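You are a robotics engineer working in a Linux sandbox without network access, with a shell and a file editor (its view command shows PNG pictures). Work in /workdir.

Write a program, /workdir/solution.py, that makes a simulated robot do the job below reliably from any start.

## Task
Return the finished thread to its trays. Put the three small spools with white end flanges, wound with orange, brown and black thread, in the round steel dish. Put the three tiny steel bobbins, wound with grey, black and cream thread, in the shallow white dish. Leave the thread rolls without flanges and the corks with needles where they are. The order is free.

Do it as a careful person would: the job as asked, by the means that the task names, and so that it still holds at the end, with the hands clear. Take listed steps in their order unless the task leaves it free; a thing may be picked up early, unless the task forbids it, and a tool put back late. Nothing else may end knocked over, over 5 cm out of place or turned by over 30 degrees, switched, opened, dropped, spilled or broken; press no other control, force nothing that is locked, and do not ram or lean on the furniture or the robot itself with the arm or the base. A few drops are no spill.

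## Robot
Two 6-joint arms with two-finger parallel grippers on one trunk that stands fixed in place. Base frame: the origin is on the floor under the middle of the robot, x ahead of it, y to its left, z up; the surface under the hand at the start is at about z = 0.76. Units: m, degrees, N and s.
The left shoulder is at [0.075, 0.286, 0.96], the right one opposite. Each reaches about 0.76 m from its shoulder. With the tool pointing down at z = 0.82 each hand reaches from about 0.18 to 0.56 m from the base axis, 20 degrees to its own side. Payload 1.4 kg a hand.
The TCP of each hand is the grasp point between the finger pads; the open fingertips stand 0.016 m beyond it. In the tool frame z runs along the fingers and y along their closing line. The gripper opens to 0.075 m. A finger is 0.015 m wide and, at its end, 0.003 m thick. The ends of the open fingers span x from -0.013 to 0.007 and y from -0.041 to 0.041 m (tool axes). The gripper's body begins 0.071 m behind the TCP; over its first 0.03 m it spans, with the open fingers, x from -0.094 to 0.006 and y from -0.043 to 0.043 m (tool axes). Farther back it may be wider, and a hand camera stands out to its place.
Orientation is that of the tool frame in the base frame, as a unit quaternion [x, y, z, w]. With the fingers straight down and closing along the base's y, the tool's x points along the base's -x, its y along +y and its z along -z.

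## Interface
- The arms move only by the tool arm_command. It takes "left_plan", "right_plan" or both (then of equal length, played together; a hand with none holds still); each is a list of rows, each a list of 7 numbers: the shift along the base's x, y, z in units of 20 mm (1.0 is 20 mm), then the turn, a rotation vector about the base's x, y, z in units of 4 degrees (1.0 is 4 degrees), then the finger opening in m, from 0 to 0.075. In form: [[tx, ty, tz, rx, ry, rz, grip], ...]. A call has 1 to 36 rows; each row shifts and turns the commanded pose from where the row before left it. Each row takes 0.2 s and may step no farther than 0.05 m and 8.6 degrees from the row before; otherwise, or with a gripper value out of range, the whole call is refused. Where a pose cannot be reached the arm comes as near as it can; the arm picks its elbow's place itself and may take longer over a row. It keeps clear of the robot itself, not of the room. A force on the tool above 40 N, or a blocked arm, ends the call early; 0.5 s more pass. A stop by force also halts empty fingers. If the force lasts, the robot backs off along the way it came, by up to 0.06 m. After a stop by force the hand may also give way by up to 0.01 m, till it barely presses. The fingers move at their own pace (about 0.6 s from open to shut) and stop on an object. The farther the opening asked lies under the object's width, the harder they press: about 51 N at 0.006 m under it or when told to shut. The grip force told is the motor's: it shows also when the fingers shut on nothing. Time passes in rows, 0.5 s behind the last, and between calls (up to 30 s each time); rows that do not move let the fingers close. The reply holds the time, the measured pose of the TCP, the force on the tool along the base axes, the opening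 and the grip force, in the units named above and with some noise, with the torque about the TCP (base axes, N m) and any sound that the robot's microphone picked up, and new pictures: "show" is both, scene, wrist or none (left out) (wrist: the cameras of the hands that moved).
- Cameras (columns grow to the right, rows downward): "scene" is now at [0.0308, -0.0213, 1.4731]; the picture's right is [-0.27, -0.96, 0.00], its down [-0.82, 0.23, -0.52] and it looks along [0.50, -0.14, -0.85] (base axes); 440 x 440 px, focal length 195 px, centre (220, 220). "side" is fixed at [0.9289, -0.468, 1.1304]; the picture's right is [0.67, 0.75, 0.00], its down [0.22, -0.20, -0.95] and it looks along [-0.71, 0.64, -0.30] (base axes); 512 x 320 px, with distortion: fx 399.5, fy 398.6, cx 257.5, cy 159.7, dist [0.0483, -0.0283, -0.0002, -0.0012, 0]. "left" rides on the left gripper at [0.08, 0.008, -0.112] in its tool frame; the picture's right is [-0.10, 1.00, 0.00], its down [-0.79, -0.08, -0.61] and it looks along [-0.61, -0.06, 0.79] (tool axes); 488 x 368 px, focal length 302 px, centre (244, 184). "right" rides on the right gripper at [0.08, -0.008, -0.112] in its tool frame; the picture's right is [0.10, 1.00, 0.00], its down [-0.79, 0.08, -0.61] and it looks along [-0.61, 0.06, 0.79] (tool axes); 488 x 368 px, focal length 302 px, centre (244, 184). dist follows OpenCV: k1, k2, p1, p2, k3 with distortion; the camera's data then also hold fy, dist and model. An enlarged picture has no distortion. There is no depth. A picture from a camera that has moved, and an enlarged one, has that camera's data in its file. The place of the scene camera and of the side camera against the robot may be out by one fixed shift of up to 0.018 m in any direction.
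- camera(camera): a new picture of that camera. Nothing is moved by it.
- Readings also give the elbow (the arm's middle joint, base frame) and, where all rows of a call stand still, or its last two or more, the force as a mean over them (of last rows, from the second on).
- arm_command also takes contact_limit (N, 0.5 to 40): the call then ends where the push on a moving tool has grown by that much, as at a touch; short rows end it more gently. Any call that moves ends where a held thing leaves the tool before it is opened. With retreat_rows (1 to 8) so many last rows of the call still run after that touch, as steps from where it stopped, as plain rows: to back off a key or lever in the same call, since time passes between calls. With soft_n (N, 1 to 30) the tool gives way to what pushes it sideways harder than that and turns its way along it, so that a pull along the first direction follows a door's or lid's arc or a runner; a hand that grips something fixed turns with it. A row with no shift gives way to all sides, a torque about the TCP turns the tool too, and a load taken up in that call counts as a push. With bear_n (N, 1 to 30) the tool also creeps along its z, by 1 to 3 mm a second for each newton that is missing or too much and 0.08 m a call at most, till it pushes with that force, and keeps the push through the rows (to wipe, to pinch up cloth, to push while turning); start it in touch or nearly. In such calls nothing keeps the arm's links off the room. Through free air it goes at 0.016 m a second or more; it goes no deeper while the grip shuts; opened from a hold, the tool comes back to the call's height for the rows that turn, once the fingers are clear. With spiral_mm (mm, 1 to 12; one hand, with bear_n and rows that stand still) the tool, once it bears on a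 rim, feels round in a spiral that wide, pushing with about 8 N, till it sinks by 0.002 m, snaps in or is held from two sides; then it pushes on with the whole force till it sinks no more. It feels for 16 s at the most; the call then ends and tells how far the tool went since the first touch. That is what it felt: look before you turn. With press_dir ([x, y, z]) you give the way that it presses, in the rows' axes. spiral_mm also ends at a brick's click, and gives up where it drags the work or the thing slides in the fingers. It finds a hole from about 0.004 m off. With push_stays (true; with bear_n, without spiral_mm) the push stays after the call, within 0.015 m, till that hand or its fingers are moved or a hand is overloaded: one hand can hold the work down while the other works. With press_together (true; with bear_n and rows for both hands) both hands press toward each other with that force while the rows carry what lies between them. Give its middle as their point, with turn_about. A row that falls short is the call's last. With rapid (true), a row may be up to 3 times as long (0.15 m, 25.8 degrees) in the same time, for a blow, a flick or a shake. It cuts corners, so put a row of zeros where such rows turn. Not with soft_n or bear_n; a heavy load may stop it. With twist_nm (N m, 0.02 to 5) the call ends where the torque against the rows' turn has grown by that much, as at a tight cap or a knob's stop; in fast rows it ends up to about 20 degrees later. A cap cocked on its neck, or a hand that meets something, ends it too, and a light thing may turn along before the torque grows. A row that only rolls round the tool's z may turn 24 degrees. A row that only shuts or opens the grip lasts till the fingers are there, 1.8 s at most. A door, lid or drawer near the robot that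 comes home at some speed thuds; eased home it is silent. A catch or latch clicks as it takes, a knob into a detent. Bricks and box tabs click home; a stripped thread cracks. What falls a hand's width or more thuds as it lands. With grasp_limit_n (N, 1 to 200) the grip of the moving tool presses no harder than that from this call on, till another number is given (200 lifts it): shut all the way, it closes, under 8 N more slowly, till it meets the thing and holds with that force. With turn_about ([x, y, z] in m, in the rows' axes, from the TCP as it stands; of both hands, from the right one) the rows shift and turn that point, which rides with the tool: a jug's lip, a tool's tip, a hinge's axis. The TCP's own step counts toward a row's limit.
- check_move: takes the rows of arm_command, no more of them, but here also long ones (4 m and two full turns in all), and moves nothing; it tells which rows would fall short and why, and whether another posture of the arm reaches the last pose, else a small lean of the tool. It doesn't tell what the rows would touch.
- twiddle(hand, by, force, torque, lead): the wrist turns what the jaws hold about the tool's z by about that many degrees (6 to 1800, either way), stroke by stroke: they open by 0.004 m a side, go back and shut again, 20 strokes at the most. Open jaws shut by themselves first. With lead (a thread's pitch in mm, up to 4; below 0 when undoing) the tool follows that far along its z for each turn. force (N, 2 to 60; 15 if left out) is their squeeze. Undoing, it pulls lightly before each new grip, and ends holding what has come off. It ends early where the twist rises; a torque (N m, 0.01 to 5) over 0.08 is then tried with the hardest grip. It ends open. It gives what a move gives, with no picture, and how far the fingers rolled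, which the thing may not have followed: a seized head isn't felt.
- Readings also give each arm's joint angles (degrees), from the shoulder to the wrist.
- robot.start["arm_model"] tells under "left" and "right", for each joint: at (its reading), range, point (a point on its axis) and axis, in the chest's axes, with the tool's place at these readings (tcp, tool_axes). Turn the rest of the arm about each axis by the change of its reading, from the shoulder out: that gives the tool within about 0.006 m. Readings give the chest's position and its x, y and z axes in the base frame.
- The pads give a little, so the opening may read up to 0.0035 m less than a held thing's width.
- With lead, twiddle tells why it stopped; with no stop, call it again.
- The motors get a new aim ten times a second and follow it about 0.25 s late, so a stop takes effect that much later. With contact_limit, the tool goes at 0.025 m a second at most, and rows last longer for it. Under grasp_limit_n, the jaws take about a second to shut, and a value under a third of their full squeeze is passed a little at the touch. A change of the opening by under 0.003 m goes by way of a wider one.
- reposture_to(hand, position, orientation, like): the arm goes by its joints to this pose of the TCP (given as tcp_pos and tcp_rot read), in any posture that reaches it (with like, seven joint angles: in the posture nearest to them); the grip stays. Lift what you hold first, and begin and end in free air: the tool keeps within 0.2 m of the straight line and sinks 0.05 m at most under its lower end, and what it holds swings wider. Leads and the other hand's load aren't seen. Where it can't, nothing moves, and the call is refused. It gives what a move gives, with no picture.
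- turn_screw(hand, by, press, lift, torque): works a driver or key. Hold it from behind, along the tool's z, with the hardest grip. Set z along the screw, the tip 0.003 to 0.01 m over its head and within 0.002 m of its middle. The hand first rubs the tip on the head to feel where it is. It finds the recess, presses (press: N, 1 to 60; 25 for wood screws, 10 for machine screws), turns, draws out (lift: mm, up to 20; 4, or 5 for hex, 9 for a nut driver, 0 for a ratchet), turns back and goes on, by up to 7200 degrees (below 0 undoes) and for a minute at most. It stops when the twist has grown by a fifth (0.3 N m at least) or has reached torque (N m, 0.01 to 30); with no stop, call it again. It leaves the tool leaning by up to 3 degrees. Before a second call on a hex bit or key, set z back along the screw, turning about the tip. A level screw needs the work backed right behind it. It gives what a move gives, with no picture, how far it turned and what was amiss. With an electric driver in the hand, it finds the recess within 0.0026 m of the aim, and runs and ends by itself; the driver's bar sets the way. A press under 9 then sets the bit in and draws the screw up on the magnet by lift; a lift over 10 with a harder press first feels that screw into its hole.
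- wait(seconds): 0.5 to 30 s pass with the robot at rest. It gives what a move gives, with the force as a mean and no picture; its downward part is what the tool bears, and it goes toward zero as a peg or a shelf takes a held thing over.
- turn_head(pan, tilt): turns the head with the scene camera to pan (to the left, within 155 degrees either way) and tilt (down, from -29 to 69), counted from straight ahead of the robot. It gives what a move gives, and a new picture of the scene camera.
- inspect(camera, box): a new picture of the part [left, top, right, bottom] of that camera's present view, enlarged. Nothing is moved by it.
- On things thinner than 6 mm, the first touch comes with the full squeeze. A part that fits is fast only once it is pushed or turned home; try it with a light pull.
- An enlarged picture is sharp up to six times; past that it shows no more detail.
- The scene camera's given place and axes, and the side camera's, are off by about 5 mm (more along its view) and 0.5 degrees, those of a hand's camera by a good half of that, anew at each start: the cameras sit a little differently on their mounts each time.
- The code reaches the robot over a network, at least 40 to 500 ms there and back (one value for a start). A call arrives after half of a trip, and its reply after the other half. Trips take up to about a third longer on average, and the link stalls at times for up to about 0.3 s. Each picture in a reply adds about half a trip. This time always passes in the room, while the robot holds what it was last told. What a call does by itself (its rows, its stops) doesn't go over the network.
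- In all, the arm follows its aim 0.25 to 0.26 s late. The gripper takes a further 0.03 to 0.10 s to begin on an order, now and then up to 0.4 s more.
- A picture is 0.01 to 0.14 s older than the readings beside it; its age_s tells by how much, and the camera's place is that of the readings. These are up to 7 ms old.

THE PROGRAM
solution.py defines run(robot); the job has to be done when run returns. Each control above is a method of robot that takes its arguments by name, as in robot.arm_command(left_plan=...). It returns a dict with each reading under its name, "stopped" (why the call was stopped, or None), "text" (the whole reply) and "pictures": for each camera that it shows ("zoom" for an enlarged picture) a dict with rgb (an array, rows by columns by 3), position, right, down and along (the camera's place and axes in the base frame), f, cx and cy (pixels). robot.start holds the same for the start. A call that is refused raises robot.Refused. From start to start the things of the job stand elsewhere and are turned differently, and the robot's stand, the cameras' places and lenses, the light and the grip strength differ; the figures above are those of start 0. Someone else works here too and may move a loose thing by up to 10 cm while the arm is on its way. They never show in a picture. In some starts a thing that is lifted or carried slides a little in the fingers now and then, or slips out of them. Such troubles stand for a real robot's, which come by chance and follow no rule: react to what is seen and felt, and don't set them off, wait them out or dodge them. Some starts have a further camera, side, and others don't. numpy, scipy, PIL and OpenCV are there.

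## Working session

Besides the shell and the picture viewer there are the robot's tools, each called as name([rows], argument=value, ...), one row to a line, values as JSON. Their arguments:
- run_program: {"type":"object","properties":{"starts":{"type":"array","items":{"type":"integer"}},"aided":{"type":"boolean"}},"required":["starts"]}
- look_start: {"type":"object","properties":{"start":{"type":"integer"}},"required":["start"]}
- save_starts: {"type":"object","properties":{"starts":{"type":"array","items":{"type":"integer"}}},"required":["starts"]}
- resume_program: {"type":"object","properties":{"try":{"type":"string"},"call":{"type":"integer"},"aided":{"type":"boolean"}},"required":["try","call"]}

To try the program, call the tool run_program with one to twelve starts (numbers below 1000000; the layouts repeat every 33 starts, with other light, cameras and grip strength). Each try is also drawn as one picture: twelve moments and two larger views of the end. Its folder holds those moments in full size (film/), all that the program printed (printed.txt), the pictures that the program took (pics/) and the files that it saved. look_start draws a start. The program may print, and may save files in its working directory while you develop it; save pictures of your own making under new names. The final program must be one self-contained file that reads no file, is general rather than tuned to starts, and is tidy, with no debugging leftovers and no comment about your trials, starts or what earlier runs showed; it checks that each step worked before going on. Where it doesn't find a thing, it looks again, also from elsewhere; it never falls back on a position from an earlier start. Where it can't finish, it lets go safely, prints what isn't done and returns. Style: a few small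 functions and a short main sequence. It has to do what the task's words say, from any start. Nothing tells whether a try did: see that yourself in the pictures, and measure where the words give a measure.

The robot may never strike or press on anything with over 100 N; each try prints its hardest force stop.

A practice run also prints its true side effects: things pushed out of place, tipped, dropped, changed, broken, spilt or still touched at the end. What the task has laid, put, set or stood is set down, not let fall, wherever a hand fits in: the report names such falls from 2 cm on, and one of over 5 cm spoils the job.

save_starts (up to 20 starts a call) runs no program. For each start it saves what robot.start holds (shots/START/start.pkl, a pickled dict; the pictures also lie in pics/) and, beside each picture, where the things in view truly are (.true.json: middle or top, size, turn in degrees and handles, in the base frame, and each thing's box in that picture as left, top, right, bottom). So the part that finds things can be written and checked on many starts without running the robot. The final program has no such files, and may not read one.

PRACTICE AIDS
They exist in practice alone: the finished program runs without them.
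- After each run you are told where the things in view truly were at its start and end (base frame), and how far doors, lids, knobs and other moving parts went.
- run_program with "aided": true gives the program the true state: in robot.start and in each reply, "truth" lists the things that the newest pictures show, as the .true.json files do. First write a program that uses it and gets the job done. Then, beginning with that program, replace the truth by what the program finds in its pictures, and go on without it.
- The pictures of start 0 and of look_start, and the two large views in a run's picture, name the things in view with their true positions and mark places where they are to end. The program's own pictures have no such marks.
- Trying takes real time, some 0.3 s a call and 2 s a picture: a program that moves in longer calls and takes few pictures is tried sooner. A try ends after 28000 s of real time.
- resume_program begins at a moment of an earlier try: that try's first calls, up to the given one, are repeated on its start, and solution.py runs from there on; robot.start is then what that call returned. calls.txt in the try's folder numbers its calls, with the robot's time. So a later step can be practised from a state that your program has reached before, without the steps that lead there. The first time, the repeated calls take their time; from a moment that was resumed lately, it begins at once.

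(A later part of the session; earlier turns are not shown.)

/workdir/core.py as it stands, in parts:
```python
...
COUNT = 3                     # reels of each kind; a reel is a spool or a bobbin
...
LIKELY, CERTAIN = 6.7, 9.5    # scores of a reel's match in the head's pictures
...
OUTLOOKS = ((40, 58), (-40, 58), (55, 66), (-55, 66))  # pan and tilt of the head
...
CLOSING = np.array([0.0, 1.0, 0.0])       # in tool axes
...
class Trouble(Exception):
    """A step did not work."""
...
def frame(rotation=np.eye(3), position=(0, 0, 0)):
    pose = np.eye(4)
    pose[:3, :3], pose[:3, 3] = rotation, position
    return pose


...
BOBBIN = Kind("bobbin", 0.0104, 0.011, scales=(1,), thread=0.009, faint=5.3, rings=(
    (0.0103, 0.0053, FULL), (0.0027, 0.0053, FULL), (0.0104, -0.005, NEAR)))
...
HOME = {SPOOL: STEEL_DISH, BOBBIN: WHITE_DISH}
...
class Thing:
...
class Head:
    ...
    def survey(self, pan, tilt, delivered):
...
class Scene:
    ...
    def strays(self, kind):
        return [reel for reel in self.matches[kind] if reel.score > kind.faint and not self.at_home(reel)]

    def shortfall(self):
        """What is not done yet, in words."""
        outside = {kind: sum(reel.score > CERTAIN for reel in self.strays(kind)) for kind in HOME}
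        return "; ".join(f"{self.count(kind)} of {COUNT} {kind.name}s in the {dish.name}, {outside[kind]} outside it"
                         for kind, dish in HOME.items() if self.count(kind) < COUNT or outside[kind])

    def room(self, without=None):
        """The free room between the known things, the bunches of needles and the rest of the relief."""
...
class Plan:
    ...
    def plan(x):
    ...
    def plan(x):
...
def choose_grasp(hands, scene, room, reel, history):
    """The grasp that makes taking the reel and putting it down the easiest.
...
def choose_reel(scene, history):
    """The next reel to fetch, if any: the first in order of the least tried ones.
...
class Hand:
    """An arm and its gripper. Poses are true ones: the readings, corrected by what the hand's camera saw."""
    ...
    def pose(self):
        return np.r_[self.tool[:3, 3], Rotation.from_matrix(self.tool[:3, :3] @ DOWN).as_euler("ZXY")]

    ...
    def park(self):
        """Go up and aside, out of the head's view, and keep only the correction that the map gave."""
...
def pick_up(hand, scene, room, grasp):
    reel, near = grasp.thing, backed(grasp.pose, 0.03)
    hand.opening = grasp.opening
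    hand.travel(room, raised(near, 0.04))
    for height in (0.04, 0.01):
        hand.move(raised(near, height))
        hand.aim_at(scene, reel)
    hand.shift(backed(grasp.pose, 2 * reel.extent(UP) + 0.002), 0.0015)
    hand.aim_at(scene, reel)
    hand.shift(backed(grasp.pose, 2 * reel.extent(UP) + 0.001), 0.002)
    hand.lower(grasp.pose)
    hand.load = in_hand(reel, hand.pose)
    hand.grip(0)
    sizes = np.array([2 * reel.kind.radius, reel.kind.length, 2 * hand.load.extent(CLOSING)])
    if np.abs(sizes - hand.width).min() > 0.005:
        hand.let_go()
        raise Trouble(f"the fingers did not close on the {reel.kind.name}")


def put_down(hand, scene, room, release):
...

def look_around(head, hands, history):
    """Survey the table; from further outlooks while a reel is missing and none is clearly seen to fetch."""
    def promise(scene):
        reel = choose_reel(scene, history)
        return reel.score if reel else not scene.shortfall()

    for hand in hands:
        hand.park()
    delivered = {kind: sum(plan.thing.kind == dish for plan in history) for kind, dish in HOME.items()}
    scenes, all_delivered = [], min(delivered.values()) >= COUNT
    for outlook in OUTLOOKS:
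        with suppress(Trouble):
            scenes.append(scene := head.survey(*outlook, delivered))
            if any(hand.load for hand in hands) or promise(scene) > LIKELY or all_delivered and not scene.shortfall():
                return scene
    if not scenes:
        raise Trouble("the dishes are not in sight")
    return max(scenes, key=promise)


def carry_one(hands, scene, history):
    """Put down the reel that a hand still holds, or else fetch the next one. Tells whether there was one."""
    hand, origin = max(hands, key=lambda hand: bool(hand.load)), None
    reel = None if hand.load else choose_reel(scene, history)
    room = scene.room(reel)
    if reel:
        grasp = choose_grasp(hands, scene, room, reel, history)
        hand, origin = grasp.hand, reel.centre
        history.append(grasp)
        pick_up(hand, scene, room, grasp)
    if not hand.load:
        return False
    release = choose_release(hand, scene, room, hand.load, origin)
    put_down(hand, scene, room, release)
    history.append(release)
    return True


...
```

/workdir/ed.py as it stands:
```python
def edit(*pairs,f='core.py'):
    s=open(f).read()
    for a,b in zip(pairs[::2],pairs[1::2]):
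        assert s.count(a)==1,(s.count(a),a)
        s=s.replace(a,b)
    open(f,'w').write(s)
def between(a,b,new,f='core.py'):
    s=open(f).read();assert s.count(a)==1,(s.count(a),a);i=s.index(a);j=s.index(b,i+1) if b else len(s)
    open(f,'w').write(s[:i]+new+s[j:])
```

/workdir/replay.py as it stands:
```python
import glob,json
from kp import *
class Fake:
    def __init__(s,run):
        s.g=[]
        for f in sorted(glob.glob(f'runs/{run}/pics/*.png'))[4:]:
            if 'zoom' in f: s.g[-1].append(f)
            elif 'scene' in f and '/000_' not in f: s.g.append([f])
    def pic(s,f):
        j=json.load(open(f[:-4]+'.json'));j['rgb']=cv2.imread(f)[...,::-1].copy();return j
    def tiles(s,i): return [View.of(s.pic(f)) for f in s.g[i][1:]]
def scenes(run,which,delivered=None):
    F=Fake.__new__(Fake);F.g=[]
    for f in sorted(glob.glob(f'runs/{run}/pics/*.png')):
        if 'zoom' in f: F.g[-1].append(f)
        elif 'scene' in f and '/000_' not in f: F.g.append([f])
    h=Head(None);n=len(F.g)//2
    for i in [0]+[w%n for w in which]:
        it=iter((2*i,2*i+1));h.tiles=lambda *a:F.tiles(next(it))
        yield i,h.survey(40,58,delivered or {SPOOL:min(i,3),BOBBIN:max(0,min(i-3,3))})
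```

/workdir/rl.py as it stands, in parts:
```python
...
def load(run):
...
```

View /workdir/v/a.png

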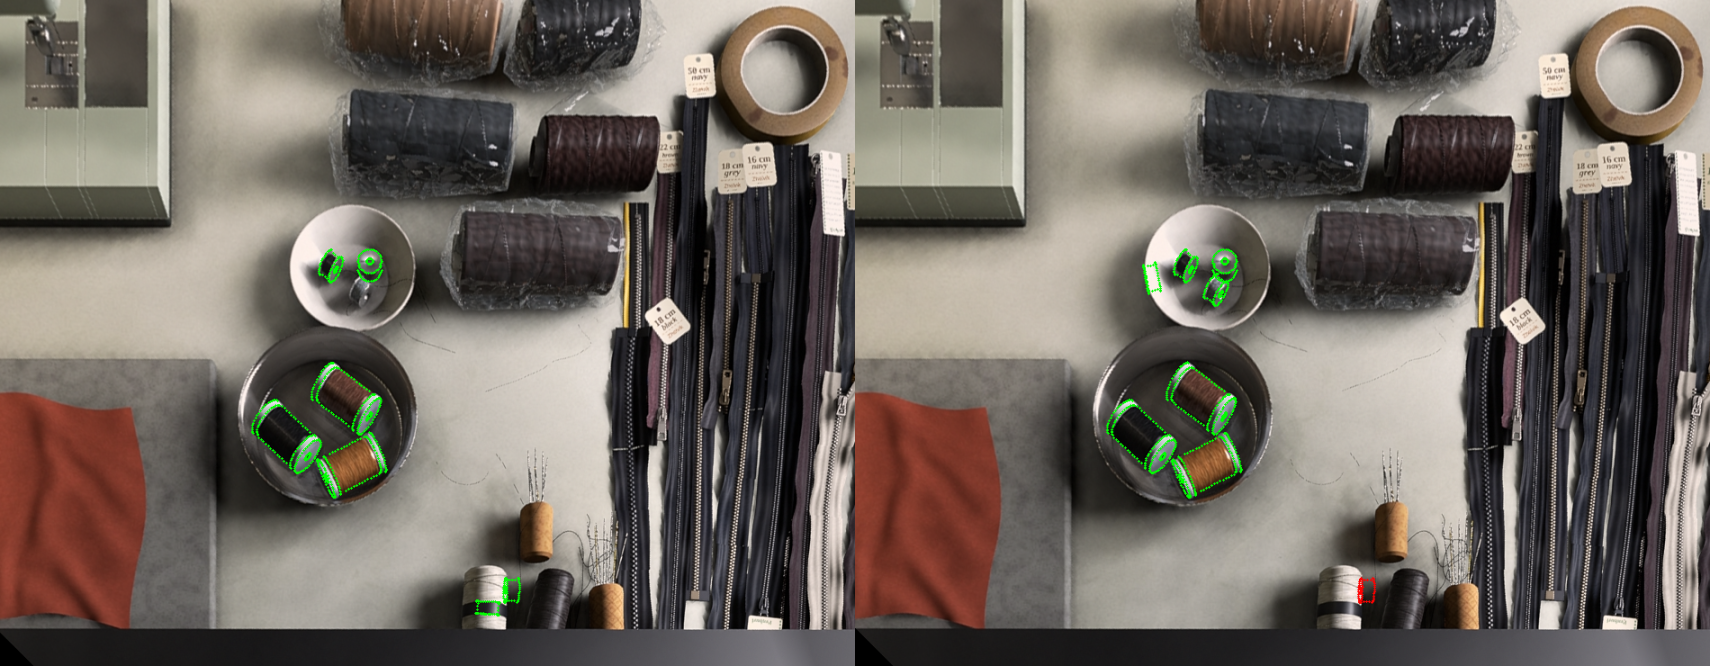

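```bash
cd /workdir && python3 - <<'E'
import glob,re,numpy as np,collections
n=0;P=[];G=[]
for f in sorted(glob.glob('runs/*/dev.txt')):
    if f[5:8]<'033':continue
    for l in open(f):
        if 'SCENE' in l:
            n+=1
            T=[(k,[float(x) for x in c.split()],a,float(s)) for k,c,a,s in re.findall(r'(bo|sp)\[(.*?)\](\S+) (\S+)',l)]
            for k in('bo','sp'):
                t=[x for x in T if x[0]==k]
                if len(t)>3 or any(x[1][0]<255 for x in t):P.append((f[5:-8],[(x[1][:2],x[2],x[3]) for x in t][-2:]))
        m=re.search(r'GRASP.* cost (\S+)',l)
        if m:G.append((float(m[1]),f[5:-8]))
print(n,len(P))
for p in P:print(p)
print(sorted(G)[::-1][:24])
E
cat > t103.py <<'E'
from replay import *
def bare(side):
    h=Hand.__new__(Hand);h.side=side;h.shoulder=np.array([.06,.3 if side=='left' else -.3,.96]);h.offset,h.skew=np.zeros(3),Rotation.identity();h.sticky=False
    h.mount=frame(position=[.08,0,-.112]);return h
H=[bare('left'),bare('right')]
for i,sc in scenes('053_start879534',[6]):
    for r in sc.strays(BOBBIN):
        g=choose_grasp(H,sc,sc.room(r),r,[]);print(i,r.centre*1e3,round(float(r.score),1),g.hand.side,np.degrees(g.pose[3:]),g.cost)
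E
python3 t103.py
```

```text
530 121
('033_start745092', [([396.4, -161.9], '14/0', 7.13), ([507.5, 64.0], 'U', 6.76)])
('033_start795724', [([431.4, -42.3], '175/0', 13.37), ([345.0, 82.3], '168/0', 6.83)])
('033_start795724', [([338.8, 51.1], '145/0', 12.88), ([344.9, 81.4], '173/0', 7.76)])
('033_start795724', [([340.7, 49.8], '143/0', 12.28), ([345.0, 81.5], '173/0', 7.03)])
('033_start795724', [([340.7, 49.9], '143/0', 12.15), ([345.0, 81.5], '173/0', 6.92)])
('033_start795724', [([499.5, 43.5], '13/0', 10.66), ([470.8, 63.3], '24/0', 6.92)])
('033_start943088', [([536.4, 8.1], '64/0', 7.38), ([557.6, 32.3], '48/0', 7.21)])
('033_start943088', [([536.8, 8.2], '66/0', 7.48), ([558.0, 32.3], '48/0', 7.43)])
('034_start143928', [([427.0, 50.5], '138/0', 12.57), ([441.1, 75.4], '164/0', 8.04)])
('034_start143928', [([428.6, 49.1], '135/0', 13.77), ([440.8, 73.8], '165/0', 7.41)])
('034_start143928', [([428.5, 49.1], '136/0', 14.4), ([440.9, 74.0], '166/0', 7.7)])
('034_start143928', [([428.6, 49.1], '135/0', 14.09), ([441.0, 74.0], '166/0', 7.9)])
('034_start143928', [([587.4, 45.7], 'U', 9.98), ([575.5, 80.4], '22/0', 7.54)])
('034_start143928', [([428.6, 49.0], '135/0', 13.92), ([441.0, 74.0], '166/0', 6.94)])
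('034_start68480', [([430.3, 95.9], '134/0', 13.69), ([448.0, 121.1], '157/0', 7.13)])
('034_start68480', [([430.5, 95.9], '134/0', 14.02), ([447.4, 119.5], '156/0', 8.29)])
('034_start68480', [([430.2, 95.9], '134/0', 13.05), ([447.3, 119.4], '158/0', 8.36)])
('034_start68480', [([430.4, 95.9], '134/0', 13.62), ([447.3, 119.2], '158/0', 8.35)])
('034_start68480', [([593.9, 126.8], '152/0', 10.83), ([573.3, 112.3], '19/0', 7.91)])
('034_start68480', [([430.3, 95.9], '134/0', 13.43), ([447.2, 119.3], '158/0', 8.24)])
('034_start780197', [([422.5, 107.2], '114/0', 11.96), ([486.9, 3.1], '176/0', 6.77)])
('034_start780197', [([531.1, -108.2], '4/0', 13.19), ([578.5, 122.4], '14/0', 6.24)])
('034_start780197', [([422.2, 107.2], '114/0', 11.19), ([439.8, 125.9], '137/0', 6.81)])
('034_start780197', [([422.1, 107.0], '114/0', 11.09), ([438.9, 125.3], '138/0', 6.87)])
('034_start789514', [([435.6, 112.2], '139/0', 13.32), ([403.3, 141.3], '136/0', 7.46)])
('034_start789514', [([435.2, 111.8], '138/0', 13.56), ([403.1, 141.0], '137/0', 7.09)])
('034_start857723', [([525.8, 176.8], '40/0', 10.89), ([517.7, 169.8], '42/0', 6.93)])
('034_start857723', [([364.6, 190.0], '89/0', 12.9), ([393.3, 186.6], '29/0', 6.93)])
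('042_start329918', [([527.0, 131.3], '179/0', 9.18), ([532.7, 145.9], '107/0', 7.09)])
('042_start360364', [([374.6, 43.4], '133/0', 11.36), ([431.9, 105.9], '98/0', 6.91)])
('042_start360364', [([374.6, 43.5], '132/0', 11.12), ([431.7, 105.8], '98/0', 7.02)])
('042_start360364', [([374.7, 43.3], '133/0', 11.0), ([431.7, 105.8], '98/0', 7.65)])
('042_start360364', [([374.7, 43.3], '133/0', 11.21), ([431.6, 105.8], '98/0', 7.22)])
('042_start392284', [([392.7, 93.8], '140/0', 9.43), ([428.8, 71.2], '148/0', 6.78)])
('042_start392284', [([392.6, 93.3], '140/0', 9.28), ([427.6, 71.4], '148/0', 6.86)])
('042_start392284', [([485.2, -116.3], '1/0', 10.9), ([413.8, 190.1], '95/0', 6.81)])
('042_start392284', [([392.7, 93.6], '141/0', 9.69), ([429.6, 70.5], '146/0', 6.83)])
('042_start392284', [([534.9, 120.9], 'U', 11.01), ([413.8, 190.2], '95/0', 6.87)])
('042_start392284', [([392.7, 93.6], '141/0', 9.54), ([427.7, 71.3], '148/0', 7.28)])
('042_start902988', [([528.6, 112.0], '97/0', 9.68), ([526.2, 125.5], '2/0', 7.46)])
('042_start902988', [([529.0, 111.2], '96/0', 8.23), ([524.8, 125.5], '6/0', 7.33)])
('042_start959039', [([391.8, 155.1], '130/0', 10.21), ([444.9, 210.6], '2/0', 6.8)])
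('042_start959039', [([391.5, 155.1], '130/0', 10.28), ([444.3, 210.8], '2/0', 6.92)])
('043_start1002', [([424.4, 99.2], '56/0', 10.18), ([393.7, 52.9], '171/0', 7.58)])
('043_start1002', [([424.4, 99.2], '56/0', 10.54), ([393.8, 52.9], '172/0', 7.02)])
('043_start1002', [([424.5, 99.3], '56/0', 10.6), ([393.9, 53.3], '170/0', 6.78)])
('043_start1003', [([449.4, -106.4], '16/0', 10.48), ([327.8, 141.4], '102/0', 7.23)])
('043_start1003', [([449.4, -106.5], '15/0', 10.47), ([327.8, 141.4], '101/0', 7.52)])
('043_start1003', [([528.7, 101.2], 'U', 12.37), ([327.8, 141.6], '102/0', 7.12)])
('043_start1003', [([533.9, 109.0], 'U', 12.59), ([327.7, 141.5], '101/0', 6.88)])
('043_start1004', [([444.0, -167.2], '14/0', 8.04), ([542.5, 44.0], 'U', 6.78)])
('043_start1004', [([550.8, 26.8], 'U', 16.55), ([542.6, 45.2], 'U', 7.01)])
('043_start1004', [([562.8, 70.2], '172/0', 8.28), ([527.3, 61.3], '167/0', 7.3)])
('043_start1005', [([436.9, 51.3], '133/0', 13.37), ([481.4, -14.8], '170/0', 7.74)])
('043_start1005', [([610.5, 69.5], 'U', 12.2), ([580.4, 75.4], '113/0', 7.38)])
('043_start1006', [([448.7, 108.7], '135/0', 12.14), ([502.4, 169.1], '178/0', 6.89)])
('043_start1006', [([448.7, 108.9], '136/0', 11.18), ([502.4, 165.8], '171/0', 7.59)])
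('043_start1006', [([502.0, 165.8], '172/0', 7.67), ([416.3, 171.9], '174/0', 6.83)])
('043_start1006', [([448.6, 108.9], '136/0', 11.51), ([502.1, 166.0], '172/0', 7.99)])
('043_start1006', [([502.2, 165.7], '172/0', 7.4), ([414.9, 139.1], '136/0', 7.26)])
('043_start1006', [([641.0, 70.0], '37/0', 15.43), ([632.0, 63.7], '35/0', 10.04)])
('043_start1006', [([641.3, 69.9], '35/0', 14.42), ([631.3, 64.3], '32/0', 7.02)])
('043_start1007', [([404.3, 94.4], '170/0', 11.51), ([360.7, 102.0], '171/0', 6.79)])
('043_start1007', [([404.6, 94.4], '169/0', 12.14), ([360.8, 101.9], '171/0', 7.37)])
('043_start1007', [([405.6, 94.2], '169/0', 11.13), ([360.8, 101.8], '172/0', 7.36)])
('043_start1007', [([405.7, 94.3], '169/0', 11.44), ([360.8, 102.3], '168/0', 6.95)])
('043_start1007', [([482.6, -108.3], '3/0', 11.33), ([549.7, 123.1], '171/0', 7.82)])
('043_start1007', [([404.4, 94.2], '170/0', 11.39), ([360.6, 101.6], '173/0', 7.56)])
('043_start1007', [([549.8, 123.4], '172/0', 8.8), ([410.1, -91.4], '137/0', 6.74)])
('043_start1007', [([405.4, 94.4], '169/0', 11.49), ([438.3, 11.9], '166/0', 7.03)])
('043_start1007', [([404.6, 94.1], '170/0', 11.36), ([360.8, 101.9], '172/0', 6.75)])
('043_start1007', [([553.7, 89.5], 'U', 7.23), ([331.2, -39.2], '91/0', 6.91)])
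('043_start1007', [([444.5, 87.5], '170/0', 7.32), ([358.3, 100.8], '172/0', 7.09)])
('043_start1008', [([541.3, -78.5], 'U', 7.47), ([509.7, 44.0], '89/0', 7.37)])
('044_start1003', [([396.2, 163.5], '27/0', 13.93), ([406.2, 143.8], '166/0', 6.79)])
('044_start216201', [([320.8, 51.6], '132/0', 11.58), ([339.3, 76.5], '158/0', 6.94)])
('044_start216201', [([501.6, 43.6], 'U', 12.05), ([487.5, 75.4], '25/0', 7.5)])
('044_start376078', [([436.9, -106.7], '14/0', 10.91), ([250.3, -9.6], '175/-18', 6.87)])
('044_start376078', [([522.1, 114.0], '96/0', 9.5), ([519.8, 128.9], '6/0', 7.14)])
('044_start724934', [([374.3, 106.4], '131/0', 10.46), ([390.5, 133.4], '157/0', 6.99)])
('044_start724934', [([374.4, 106.3], '131/0', 9.92), ([390.3, 133.2], '158/0', 7.16)])
('044_start733793', [([432.5, 162.3], '53/0', 11.03), ([456.5, 140.4], '8/0', 7.08)])
('044_start733793', [([432.8, 162.8], '53/0', 11.12), ([484.1, 113.1], '8/0', 7.03)])
('044_start733793', [([456.5, 140.0], '8/0', 7.17), ([484.2, 106.5], '178/0', 6.94)])
('044_start733793', [([591.0, 135.8], '17/0', 8.29), ([619.2, 123.8], '109/0', 7.39)])
('044_start733793', [([433.0, 162.9], '54/0', 10.63), ([456.3, 140.1], '7/0', 7.16)])
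('044_start961631', [([429.1, 144.6], '69/0', 14.78), ([452.0, 133.2], '35/0', 7.21)])
('044_start961631', [([429.0, 144.6], '69/0', 15.16), ([452.0, 133.2], '35/0', 7.54)])
('044_start961631', [([429.0, 144.6], '69/0', 15.82), ([452.1, 133.1], '35/0', 7.54)])
('044_start961631', [([429.2, 144.6], '69/0', 15.68), ([452.1, 133.2], '35/0', 7.45)])
('051_start208851', [([532.0, -99.8], '4/0', 14.56), ([506.5, -94.8], '16/0', 6.78)])
('051_start208851', [([434.8, 105.7], '148/0', 11.99), ([466.2, 180.2], '25/0', 8.03)])
('051_start208851', [([434.7, 105.6], '147/0', 12.23), ([467.4, 180.6], '25/0', 9.36)])
('051_start208851', [([434.9, 105.7], '148/0', 13.1), ([466.9, 180.8], '25/0', 8.47)])
('051_start208851', [([436.1, 104.7], '146/0', 13.5), ([465.8, 180.0], '25/0', 7.72)])
('051_start213366', [([531.9, 3.5], '175/0', 16.23), ([404.1, 158.9], '14/0', 7.08)])
('051_start213366', [([446.7, 171.5], '16/0', 17.97), ([404.1, 158.8], '14/0', 7.03)])
('051_start213366', [([446.6, 171.5], '16/0', 18.39), ([461.4, 132.9], '105/0', 6.91)])
('051_start213366', [([615.5, 101.7], '141/0', 7.49), ([607.3, 109.9], '159/0', 7.06)])
('051_start260062', [([430.7, 110.7], '124/0', 14.14), ([469.0, 145.8], '22/0', 8.45)])
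('051_start260062', [([431.0, 110.9], '124/0', 13.35), ([469.0, 145.6], '22/0', 7.95)])
('051_start260062', [([429.4, 112.9], '128/0', 14.18), ([469.1, 145.7], '22/0', 7.22)])
('051_start260062', [([469.7, 146.3], '20/0', 8.14), ([500.3, 157.3], '18/0', 7.01)])
('051_start316075', [([553.3, 169.0], '78/0', 8.54), ([518.4, 180.8], '149/0', 6.73)])
('051_start352423', [([578.8, 130.2], '114/0', 7.36), ([606.2, 117.7], '174/0', 7.06)])
('051_start453055', [([420.3, -92.3], 'U', 8.42), ([569.2, 127.5], 'U', 8.15)])
('051_start864110', [([584.7, 138.9], '165/0', 8.08), ([598.5, 110.6], '152/0', 7.52)])
('052_start257141', [([532.7, 8.1], '176/0', 15.06), ([533.1, 165.4], '179/0', 7.04)])
('052_start257141', [([424.5, 150.6], '70/0', 18.23), ([533.1, 165.5], '179/0', 7.0)])
('052_start2611', [([535.1, 53.2], '92/0', 7.73), ([550.7, 70.0], 'U', 6.71)])
('052_start2611', [([550.9, 70.0], 'U', 7.7), ([535.3, 53.3], '92/0', 7.5)])
('052_start316075', [([518.9, 161.0], '39/0', 11.15), ([561.4, 157.7], '179/0', 8.15)])
('052_start453055', [([610.3, 124.8], '142/0', 10.64), ([604.3, 139.4], '14/0', 7.6)])
('052_start541335', [([433.2, -60.9], '4/0', 10.44), ([489.2, 182.9], '114/0', 6.79)])
('052_start601115', [([449.4, -57.7], '13/0', 9.76), ([445.5, 155.8], '108/0', 6.97)])
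('052_start681969', [([563.0, 180.8], '179/0', 7.7), ([525.0, 185.7], '104/0', 7.09)])
('052_start920343', [([377.9, 211.6], '160/0', 8.65), ([347.6, 140.7], '115/0', 8.6)])
('052_start920343', [([378.2, 212.0], '159/0', 8.19), ([348.0, 139.2], '113/0', 7.46)])
('052_start920343', [([488.1, 163.1], '87/0', 8.32), ([482.5, 178.6], '178/0', 7.12)])
('052_start920343', [([378.3, 212.0], '159/0', 8.94), ([347.8, 139.0], '112/0', 7.76)])
('052_start920343', [([378.2, 211.9], '159/0', 8.79), ([347.8, 139.1], '112/0', 7.34)])
[(87.7, '034_start780197'), (74.1, '043_start1006'), (62.4, '043_start1008'), (46.2, '043_start1001'), (15.6, '043_start1007'), (10.7, '051_start208851'), (9.9, '051_start453055'), (9.5, '051_start453055'), (9.4, '052_start157293'), (9.4, '051_start273284'), (9.4, '034_start631966'), (9.2, '051_start124422'), (8.9, '051_start864110'), (8.9, '033_start214215'), (8.8, '051_start453055'), (8.7, '043_start1008'), (8.7, '042_start337716'), (8.6, '051_start453055'), (8.6, '033_start249788'), (8.5, '034_start780197'), (8.4, '034_start248950'), (8.3, '044_start138071'), (8.2, '051_start889480'), (8.2, '051_start316075')]
0 [ 430.8 -150.1  770.4] 9.6 right [91.4 -0.1  1.6] 3.9007232344922618
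0 [ 337.2 -149.3  765.5] 8.8 right [86.1 -0.  -0.3] 3.0550371248953634
0 [ 395.3 -147.9  770.4] 8.8 right [103.7  -0.1   8.3] 3.823158905622012
0 [221.6 -73.1 770.4] 6.3 left [-90.6  -0.2  -9.5] 9.482244545208738
6 [206.6 -52.1 771.4] 6.8 right [ -0.8  34.9 -25.9] 29.13904167413098
6 [222.1 -73.  770.4] 5.7 left [-85.4  -3.3 -12.9] 12.178680965184057
6 [487.  113.6 778.9] 5.5 left [ 18.4   8.1 -11.7] 13.017569239940109
```

save_starts(starts=[903385])

```text
shots/903385: start.pkl, pics/000_scene.true.json, pics/000_right.true.json, pics/000_left.true.json, pics/000_side.true.json
```

```bash
cd /workdir && python3 - <<'E'
from ed import edit,between
between('def look_around','def carry_one','''def look_around(head, hands, history):
    """Survey the table, from further outlooks till one clearly shows a reel to fetch or the job done."""
    def conclusive(scene):
        if reel := choose_reel(scene, history):
            return reel.score > (LIKELY if delivered[reel.kind] < COUNT else CERTAIN)
        return min(delivered.values()) >= COUNT and not scene.shortfall()

    def promise(scene):
        reel = choose_reel(scene, history)
        return reel.score if reel else not scene.shortfall()

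    for hand in hands:
        hand.park()
    delivered = {kind: sum(plan.thing.kind == dish for plan in history) for kind, dish in HOME.items()}
    scenes = []
    for outlook in OUTLOOKS:
        with suppress(Trouble):
            scenes.append(scene := head.survey(*outlook, delivered))
            if any(hand.load for hand in hands) or conclusive(scene):
                return scene
    if not scenes:
        raise Trouble("the dishes are not in sight")
    return max(scenes, key=promise)


''')
edit('''        raise Trouble(f"the fingers did not close on the {reel.kind.name}")
''','''        raise Trouble(f"the fingers did not close on the {reel.kind.name}")
    hand.sticky = hand.width < 0.88 * sizes.min()  # a fingertip is wedged into the reel
''')
E
python3 - <<'E'
import pickle,numpy as np,types
from core import *
s=pickle.load(open('shots/903385/start.pkl','rb'))
R=types.SimpleNamespace(start=s)
M={k:(Hand(R,k).mount.tolist(),Hand(R,k).shoulder.tolist()) for k in('left','right')}
open('rig3.py','w').write('''
import os
M=%r
def _init(h,robot,side):
    h.robot,h.side,h.reading=robot,side,robot.start
    h.mount,h.shoulder=map(np.array,M[side]);h.offset,h.skew=h.usual=np.zeros(3),Rotation.identity()
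    h.opening,h.load,h.sticky,h.anchored=0,None,False,False
    if side=='left':
        _time.sleep(os.urandom(1)[0]/500)
        h.load=Thing(BOBBIN,np.array([-0.002,0,0.0145]),CLOSING);h.sticky=True
Hand.__init__=_init
'''%M)
E
cat core.py harness.py rig3.py > solution.py
```

```text
(no output)
```

resume_program(try="053_start903385", call=255, aided=true)

```text
start 903385: the program ran to its end; ended at 1217 s after 298 calls; force stops 0; side effects: none; picture: runs/067_start903385/film.png
truly, at the start (base frame, m): thread spool middle [0.332, -0.003, 0.777], turned -96.0 degrees; bobbin dish middle [0.405, 0.13, 0.781], turned -90.0 degrees; thread spool middle [0.476, 0.002, 0.777], turned -94.0 degrees; thread spool middle [0.411, -0.003, 0.777], turned -96.0 degrees; bobbin middle [0.477, -0.106, 0.77], turned -86.0 degrees; button dish middle [0.54, 0.11, 0.772], turned -90.0 degrees; bobbin middle [0.441, -0.104, 0.77], turned -75.0 degrees; bobbin middle [0.377, -0.094, 0.766], turned 178.0 degrees; sewing needle middle [0.296, -0.111, 0.787], turned 56.0 degrees; sewing needle middle [0.291, -0.102, 0.785], turned 57.0 degrees; sewing needle middle [0.294, -0.116, 0.781], turned 56.0 degrees; sewing needle middle [0.289, -0.121, 0.779], turned 57.0 degrees; sewing needle middle [0.295, -0.108, 0.78], turned 56.0 degrees; sewing needle middle [0.294, -0.098, 0.777], turned 57.0 degrees; sewing needle middle [0.289, -0.112, 0.774], turned 57.0 degrees; sewing needle middle [0.293, -0.103, 0.772], turned 57.0 degrees
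truly, at the end (base frame, m): thread spool middle [0.382, 0.159, 0.791], turned -53.0 degrees; bobbin dish middle [0.405, 0.13, 0.781], turned -90.0 degrees; thread spool middle [0.429, 0.134, 0.791], turned -88.0 degrees; thread spool middle [0.385, 0.104, 0.791], turned 48.0 degrees; bobbin middle [0.503, 0.115, 0.778], turned -16.0 degrees; button dish middle [0.528, 0.111, 0.772], turned -95.0 degrees; bobbin middle [0.528, 0.1, 0.775], turned -20.0 degrees; bobbin middle [0.52, 0.127, 0.774], turned -138.0 degrees; bag lining middle [0.334, 0.416, 0.775], its own corners [[0.227, 0.535, 0.774], [0.232, 0.303, 0.774], [0.425, 0.302, 0.776], [0.42, 0.535, 0.777]], 100% lying open; zip tape middle [0.319, -0.344, 0.761], turned to 0.0 degrees (shut 0.0, open 100.0); zip tape middle [0.379, -0.352, 0.762], turned to -0.0 degrees (shut 0.0, open 100.0); felt-covered pressing board middle [0.33, 0.42, 0.767], turned -90.0 degrees; zip pull middle [0.273, -0.341, 0.765], turned to -0.0 degrees (shut 0.0, open 165.0); zip tape middle [0.304, -0.311, 0.763], turned to -0.0 degrees (shut 0.0, open 100.0); fine metal zip middle [0.367, -0.311, 0.764], turned -90.0 degrees; zip slider middle [0.262, -0.341, 0.762], slid to -0.0 (shut 0.0, open 0.312)
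truly, parts that move: zip tape turns from 0 (shut) to 100 (open) degrees: 0.8 at the start, 0.8 to 0.8 on the way, 0.8 at the end; zip pull turns from 0 (shut) to 165 (open) degrees: -0 at the start, -0 to -0 on the way, -0 at the end; zip tape turns from 0 (shut) to 100 (open) degrees: -0.2 at the start, -0.2 to -0.2 on the way, -0.2 at the end; zip tape turns from 0 (shut) to 100 (open) degrees: -0 at the start, -0 to -0 on the way, -0 at the end; zip tape turns from 0 (shut) to 100 (open) degrees: 1.2 at the start, 1.2 to 1.2 on the way, 1.2 at the end; zip slider slides from 0 (shut) to 179 (open) mm: 0 at the start, 0 to 0 on the way, 0 at the end; zip tape turns from 0 (shut) to 100 (open) degrees: 0 at the start, 0 to 0 on the way, 0 at the end; zip tape turns from 0 (shut) to 100 (open) degrees: -0 at the start, -0 to -0 on the way, -0 at the end
Looking again: the fingers are empty
Looking again: the bobbin is not where it was
Looking again: the spool is not where it was
Looking again: the bobbin is not where it was
Done: all spools and bobbins are in their dishes
```

```bash
cd /workdir && cut -c1-230 runs/066*/dev.txt | grep -v "shift\|fit"
```

```text
cut: 'runs/066*/dev.txt': No such file or directory
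```

```bash
cd /workdir && cut -c1-330 runs/067*/dev.txt | grep -v "shift\|fit" | sed 's/st\[[^|]*| //' | sed 's/  */ /g'
```

```text
[20 701s] SCENE (40, 58) wh[555.1 114.9 12. ]U 0.71 | sp[397.5 108.2 31. ]116/0 23.62 | sp[441.3 138.7 31. ]1/0 23.32 | sp[394.8 164.8 31. ]37/0 9.87 | bo[542.4 130.8 14. ]U 14.04 | bo[530.6 110.3 18.9]68/0 7.99
[20 701s] RELEASE table [ 443.1 25.7 29. -135. 0.7 -0.3] cost 6.3
[20 701s] RELEASE table [ 443.1 25.7 29. -135. 0.7 -0.3] cost 6.3
[21 725s] NOTE stopped in row 1 (left hand): the held thing left the tool; the commanded pose is now the measured one []
[21 725s] TROUBLE the fingers are empty
[39 733s] SCENE (40, 58) wh[555. 114.8 12. ]U 0.72 | sp[397.5 108.2 31. ]116/0 23.31 | sp[441.2 138.7 31. ]1/0 22.41 | sp[394.9 164.9 31. ]37/0 9.81 | bo[542.4 130.8 14. ]U 15.51 | bo[349.3 341.2 20.9]U 14.01
[39 733s] GRASP left [347.2 343.2 35.1 -26. -3.9 -3.4] open 37 cost 7.4
[42 765s] look 0.55 off [10.6 5.8 3. ] skew [-0.8 3.2 0.3] at [359.5 350.2 108.6 -25.7 -6. -1. ]
[44 771s] look 0.60 off [9.4 5.6 2.2] skew [-0.7 3.1 0.4] at [346.5 344.3 74.1 -25.7 -3.8 -3.4]
[46 777s] look 0.60 off [9.3 5.7 2. ] skew [-0.6 3.1 0.3] at [346.8 344. 49.1 -25.7 -3.9 -3.2]
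[49 787s] grip 0.0 -> 20.3 [348.2 343. 36. -26.1 -3.7 -3.4]
[49 787s] RELEASE white dish [ 538.9 109.1 34.8 -106.9 6.4 -8.2] cost 0.5
[58 815s] grip 24.8 -> 25.0 [ 545.8 105.8 30.2 -107. 7.7 -8.4]
[62 819s] grip 29.5 -> 29.1 [ 541.7 107.9 33.7 -107.1 6.3 -8.2]
[64 826s] grip 0.0 -> 0.0 [ 534.4 109.9 88.3 -106.9 5.8 -8.2]
[83 842s] SCENE (40, 58) wh[542.9 115.5 12. ]U 0.61 | sp[397.5 108.2 31. ]115/0 23.08 | sp[441.2 138.8 31. ]1/0 20.82 | sp[394.8 164.8 31. ]37/0 9.82 | bo[542.6 104.5 14. ]U 15.46 | bo[517. 120.3 18.9]71/0 12.06 | bo[533.5 132.1 14. ]U 11.98 | bo[520. 133.8 18.9]87/0 7.92
[101 867s] SCENE (-40, 58) wh[547.5 116.9 12. ]U 0.69 | sp[444.3 140. 31. ]1/0 24.57 | sp[400.1 109. 31. ]116/0 21.52 | sp[397.6 166.5 31. ]37/0 9.56 | bo[546.3 105. 14. ]U 15.72 | bo[520.5 121. 18.9]72/0 14.35 | bo[537. 133.3 14. ]U 11.17 | bo[529.3 162.6 18.9]115/0 6.81
[101 867s] GRASP left [525.5 158.6 35.2 31.3 8. -17. ] open 31 cost 13.2
[104 902s] look 0.69 off [13. 11.8 0.9] skew [1. 3. 0.2] at [529.8 161.5 102.7 31.4 9.8 -17.7]
[106 908s] look 0.66 off [12.8 11.1 0.2] skew [1.2 2.8 0.1] at [524.6 153.8 72.7 31.3 8.3 -17.6]
[106 908s] TROUBLE the bobbin is not where it was
[126 925s] SCENE (40, 58) wh[543.3 115.7 12. ]U 0.65 | sp[397.6 108.3 31. ]116/0 23.05 | sp[441.3 138.8 31. ]1/0 21.85 | sp[395. 164.8 31. ]38/0 10.11 | bo[542.7 104. 14. ]U 14.21 | bo[517.3 120.3 18.9]73/0 10.64 | bo[533.7 132.2 14. ]U 10.43
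[144 949s] SCENE (-40, 58) wh[547.6 117. 12. ]U 0.68 | sp[444.4 140. 31. ]1/0 23.48 | sp[400.2 109.1 31. ]116/0 20.86 | sp[397.6 166.6 31. ]38/0 9.69 | bo[520.6 121.2 18.9]73/0 15.37 | bo[546.6 105.2 14. ]U 14.14 | bo[537.2 133.3 14. ]U 11.39
[162 975s] SCENE (55, 66) wh[542.7 115.5 12. ]U 0.62 | sp[396.9 108. 31. ]115/0 22.40 | sp[440.6 138.5 31. ]2/0 21.40 | sp[394.1 164.7 31. ]37/0 10.03 | bo[541.9 104.4 14. ]U 13.67 | bo[532.9 131.9 14. ]U 11.84 | bo[516. 120. 18.9]73/0 8.54
[180 1004s] SCENE (-55, 66) wh[547.2 116.3 12. ]U 0.68 | sp[444.1 139.4 31. ]1/0 23.52 | sp[400.2 108.5 31. ]115/0 20.06 | sp[397.6 165.8 31. ]37/0 8.06 | sp[498.3 143.9 17. ]1/0 7.44 | sp[360.7 140.6 31. ]29/0 6.81 | bo[546.1 104.6 14. ]U 13.98 | bo[520. 120.4 18.9]73/0 11.90 | bo[536.9 13
[180 1004s] GRASP left [496.9 146.7 36.2 -9.2 -30.5 1.4] open 63 cost 34.3
[183 1043s] look 0.31 off [15. 10.6 4.7] skew [0.5 3.6 0.4] at [502. 161.7 105.4 -8.5 -31.4 2.3]
[183 1043s] TROUBLE the spool is not where it was
[202 1060s] SCENE (40, 58) wh[543. 115.5 12. ]U 0.63 | sp[441.3 138.7 31. ]1/0 23.75 | sp[397.6 108.1 31. ]116/0 22.96 | sp[394.9 164.8 31. ]37/0 10.30 | bo[542.7 104.4 14. ]U 13.58 | bo[533.6 132.1 14. ]U 11.13 | bo[517.1 120.3 18.9]72/0 10.78
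[220 1085s] SCENE (-40, 58) wh[547.6 116.9 12. ]U 0.65 | sp[444.4 139.9 31. ]1/0 23.85 | sp[400.2 109. 31. ]116/0 21.68 | sp[397.6 166.6 31. ]38/0 9.68 | bo[546.4 105.2 14. ]U 14.78 | bo[520.4 120.8 18.9]73/0 14.00 | bo[537.1 133.3 14. ]U 11.40 | bo[529.6 162.5 18.9]115/0 7.20
[220 1085s] GRASP left [526.1 158.9 33.6 28.5 8.1 -14.3] open 31 cost 12.8
[223 1116s] look 0.70 off [13.1 11. 0.9] skew [1. 3.2 0.2] at [525.8 155.4 98.2 28.5 8.4 -14.8]
[225 1121s] look 0.67 off [13.2 11.4 1.2] skew [1.1 3. 0.3] at [527.1 150. 76.5 28.6 8. -14.6]
[225 1121s] TROUBLE the bobbin is not where it was
[244 1135s] SCENE (40, 58) wh[543.1 115.6 12. ]U 0.60 | sp[397.4 108.2 31. ]116/0 24.05 | sp[441.2 138.7 31. ]2/0 23.53 | sp[395. 164.8 31. ]38/0 11.07 | bo[542.5 104. 14. ]U 14.78 | bo[533.6 132.2 14. ]U 11.47 | bo[517. 120.3 18.9]72/0 10.21
[262 1161s] SCENE (-40, 58) wh[547.4 117. 12. ]U 0.68 | sp[444.3 140. 31. ]1/0 23.71 | sp[400.1 109. 31. ]116/0 21.67 | sp[397.5 166.6 31. ]37/0 9.11 | bo[520.4 121.2 18.9]73/0 14.41 | bo[546.4 105.2 14. ]U 13.80 | bo[537.1 133.2 14. ]U 11.10 | bo[529.4 162.6 18.9]115/0 6.79
[280 1187s] SCENE (55, 66) wh[542.5 115.3 12. ]U 0.61 | sp[396.9 108. 31. ]115/0 21.59 | sp[440.6 138.5 31. ]1/0 20.52 | sp[394. 164.4 31. ]37/0 10.88 | bo[541.9 104.3 14. ]U 13.18 | bo[532.9 131.9 14. ]U 12.11 | bo[515.9 119.9 18.9]74/0 8.54
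[298 1213s] SCENE (-55, 66) wh[547.1 116.3 12. ]U 0.64 | sp[444.2 139.3 31. ]1/0 23.32 | sp[400.2 108.5 31. ]116/0 19.69 | sp[397.7 165.9 31. ]37/0 8.63 | bo[545.9 104.9 14. ]U 12.67 | bo[520. 120.4 18.9]73/0 12.05 | bo[536.8 132.5 14. ]U 11.56 | bo[529.6 161.4 18.9]112/0 7.21
```

```bash
cd /workdir && cp core.py core_v23.py && cp core.py solution.py && python3 -c "import solution" && awk 'length>120' solution.py | wc -l && for n in 420156 197759 358471 347648 126847 94277 595812 842093 281539 577422; do echo -n "$(ls runs | grep -c "start$n$"):$((n%33)) "; done
```

```text
0
0:0 0:23 0:25 0:26 0:28 0:29 0:30 0:32 0:16 0:21 
```

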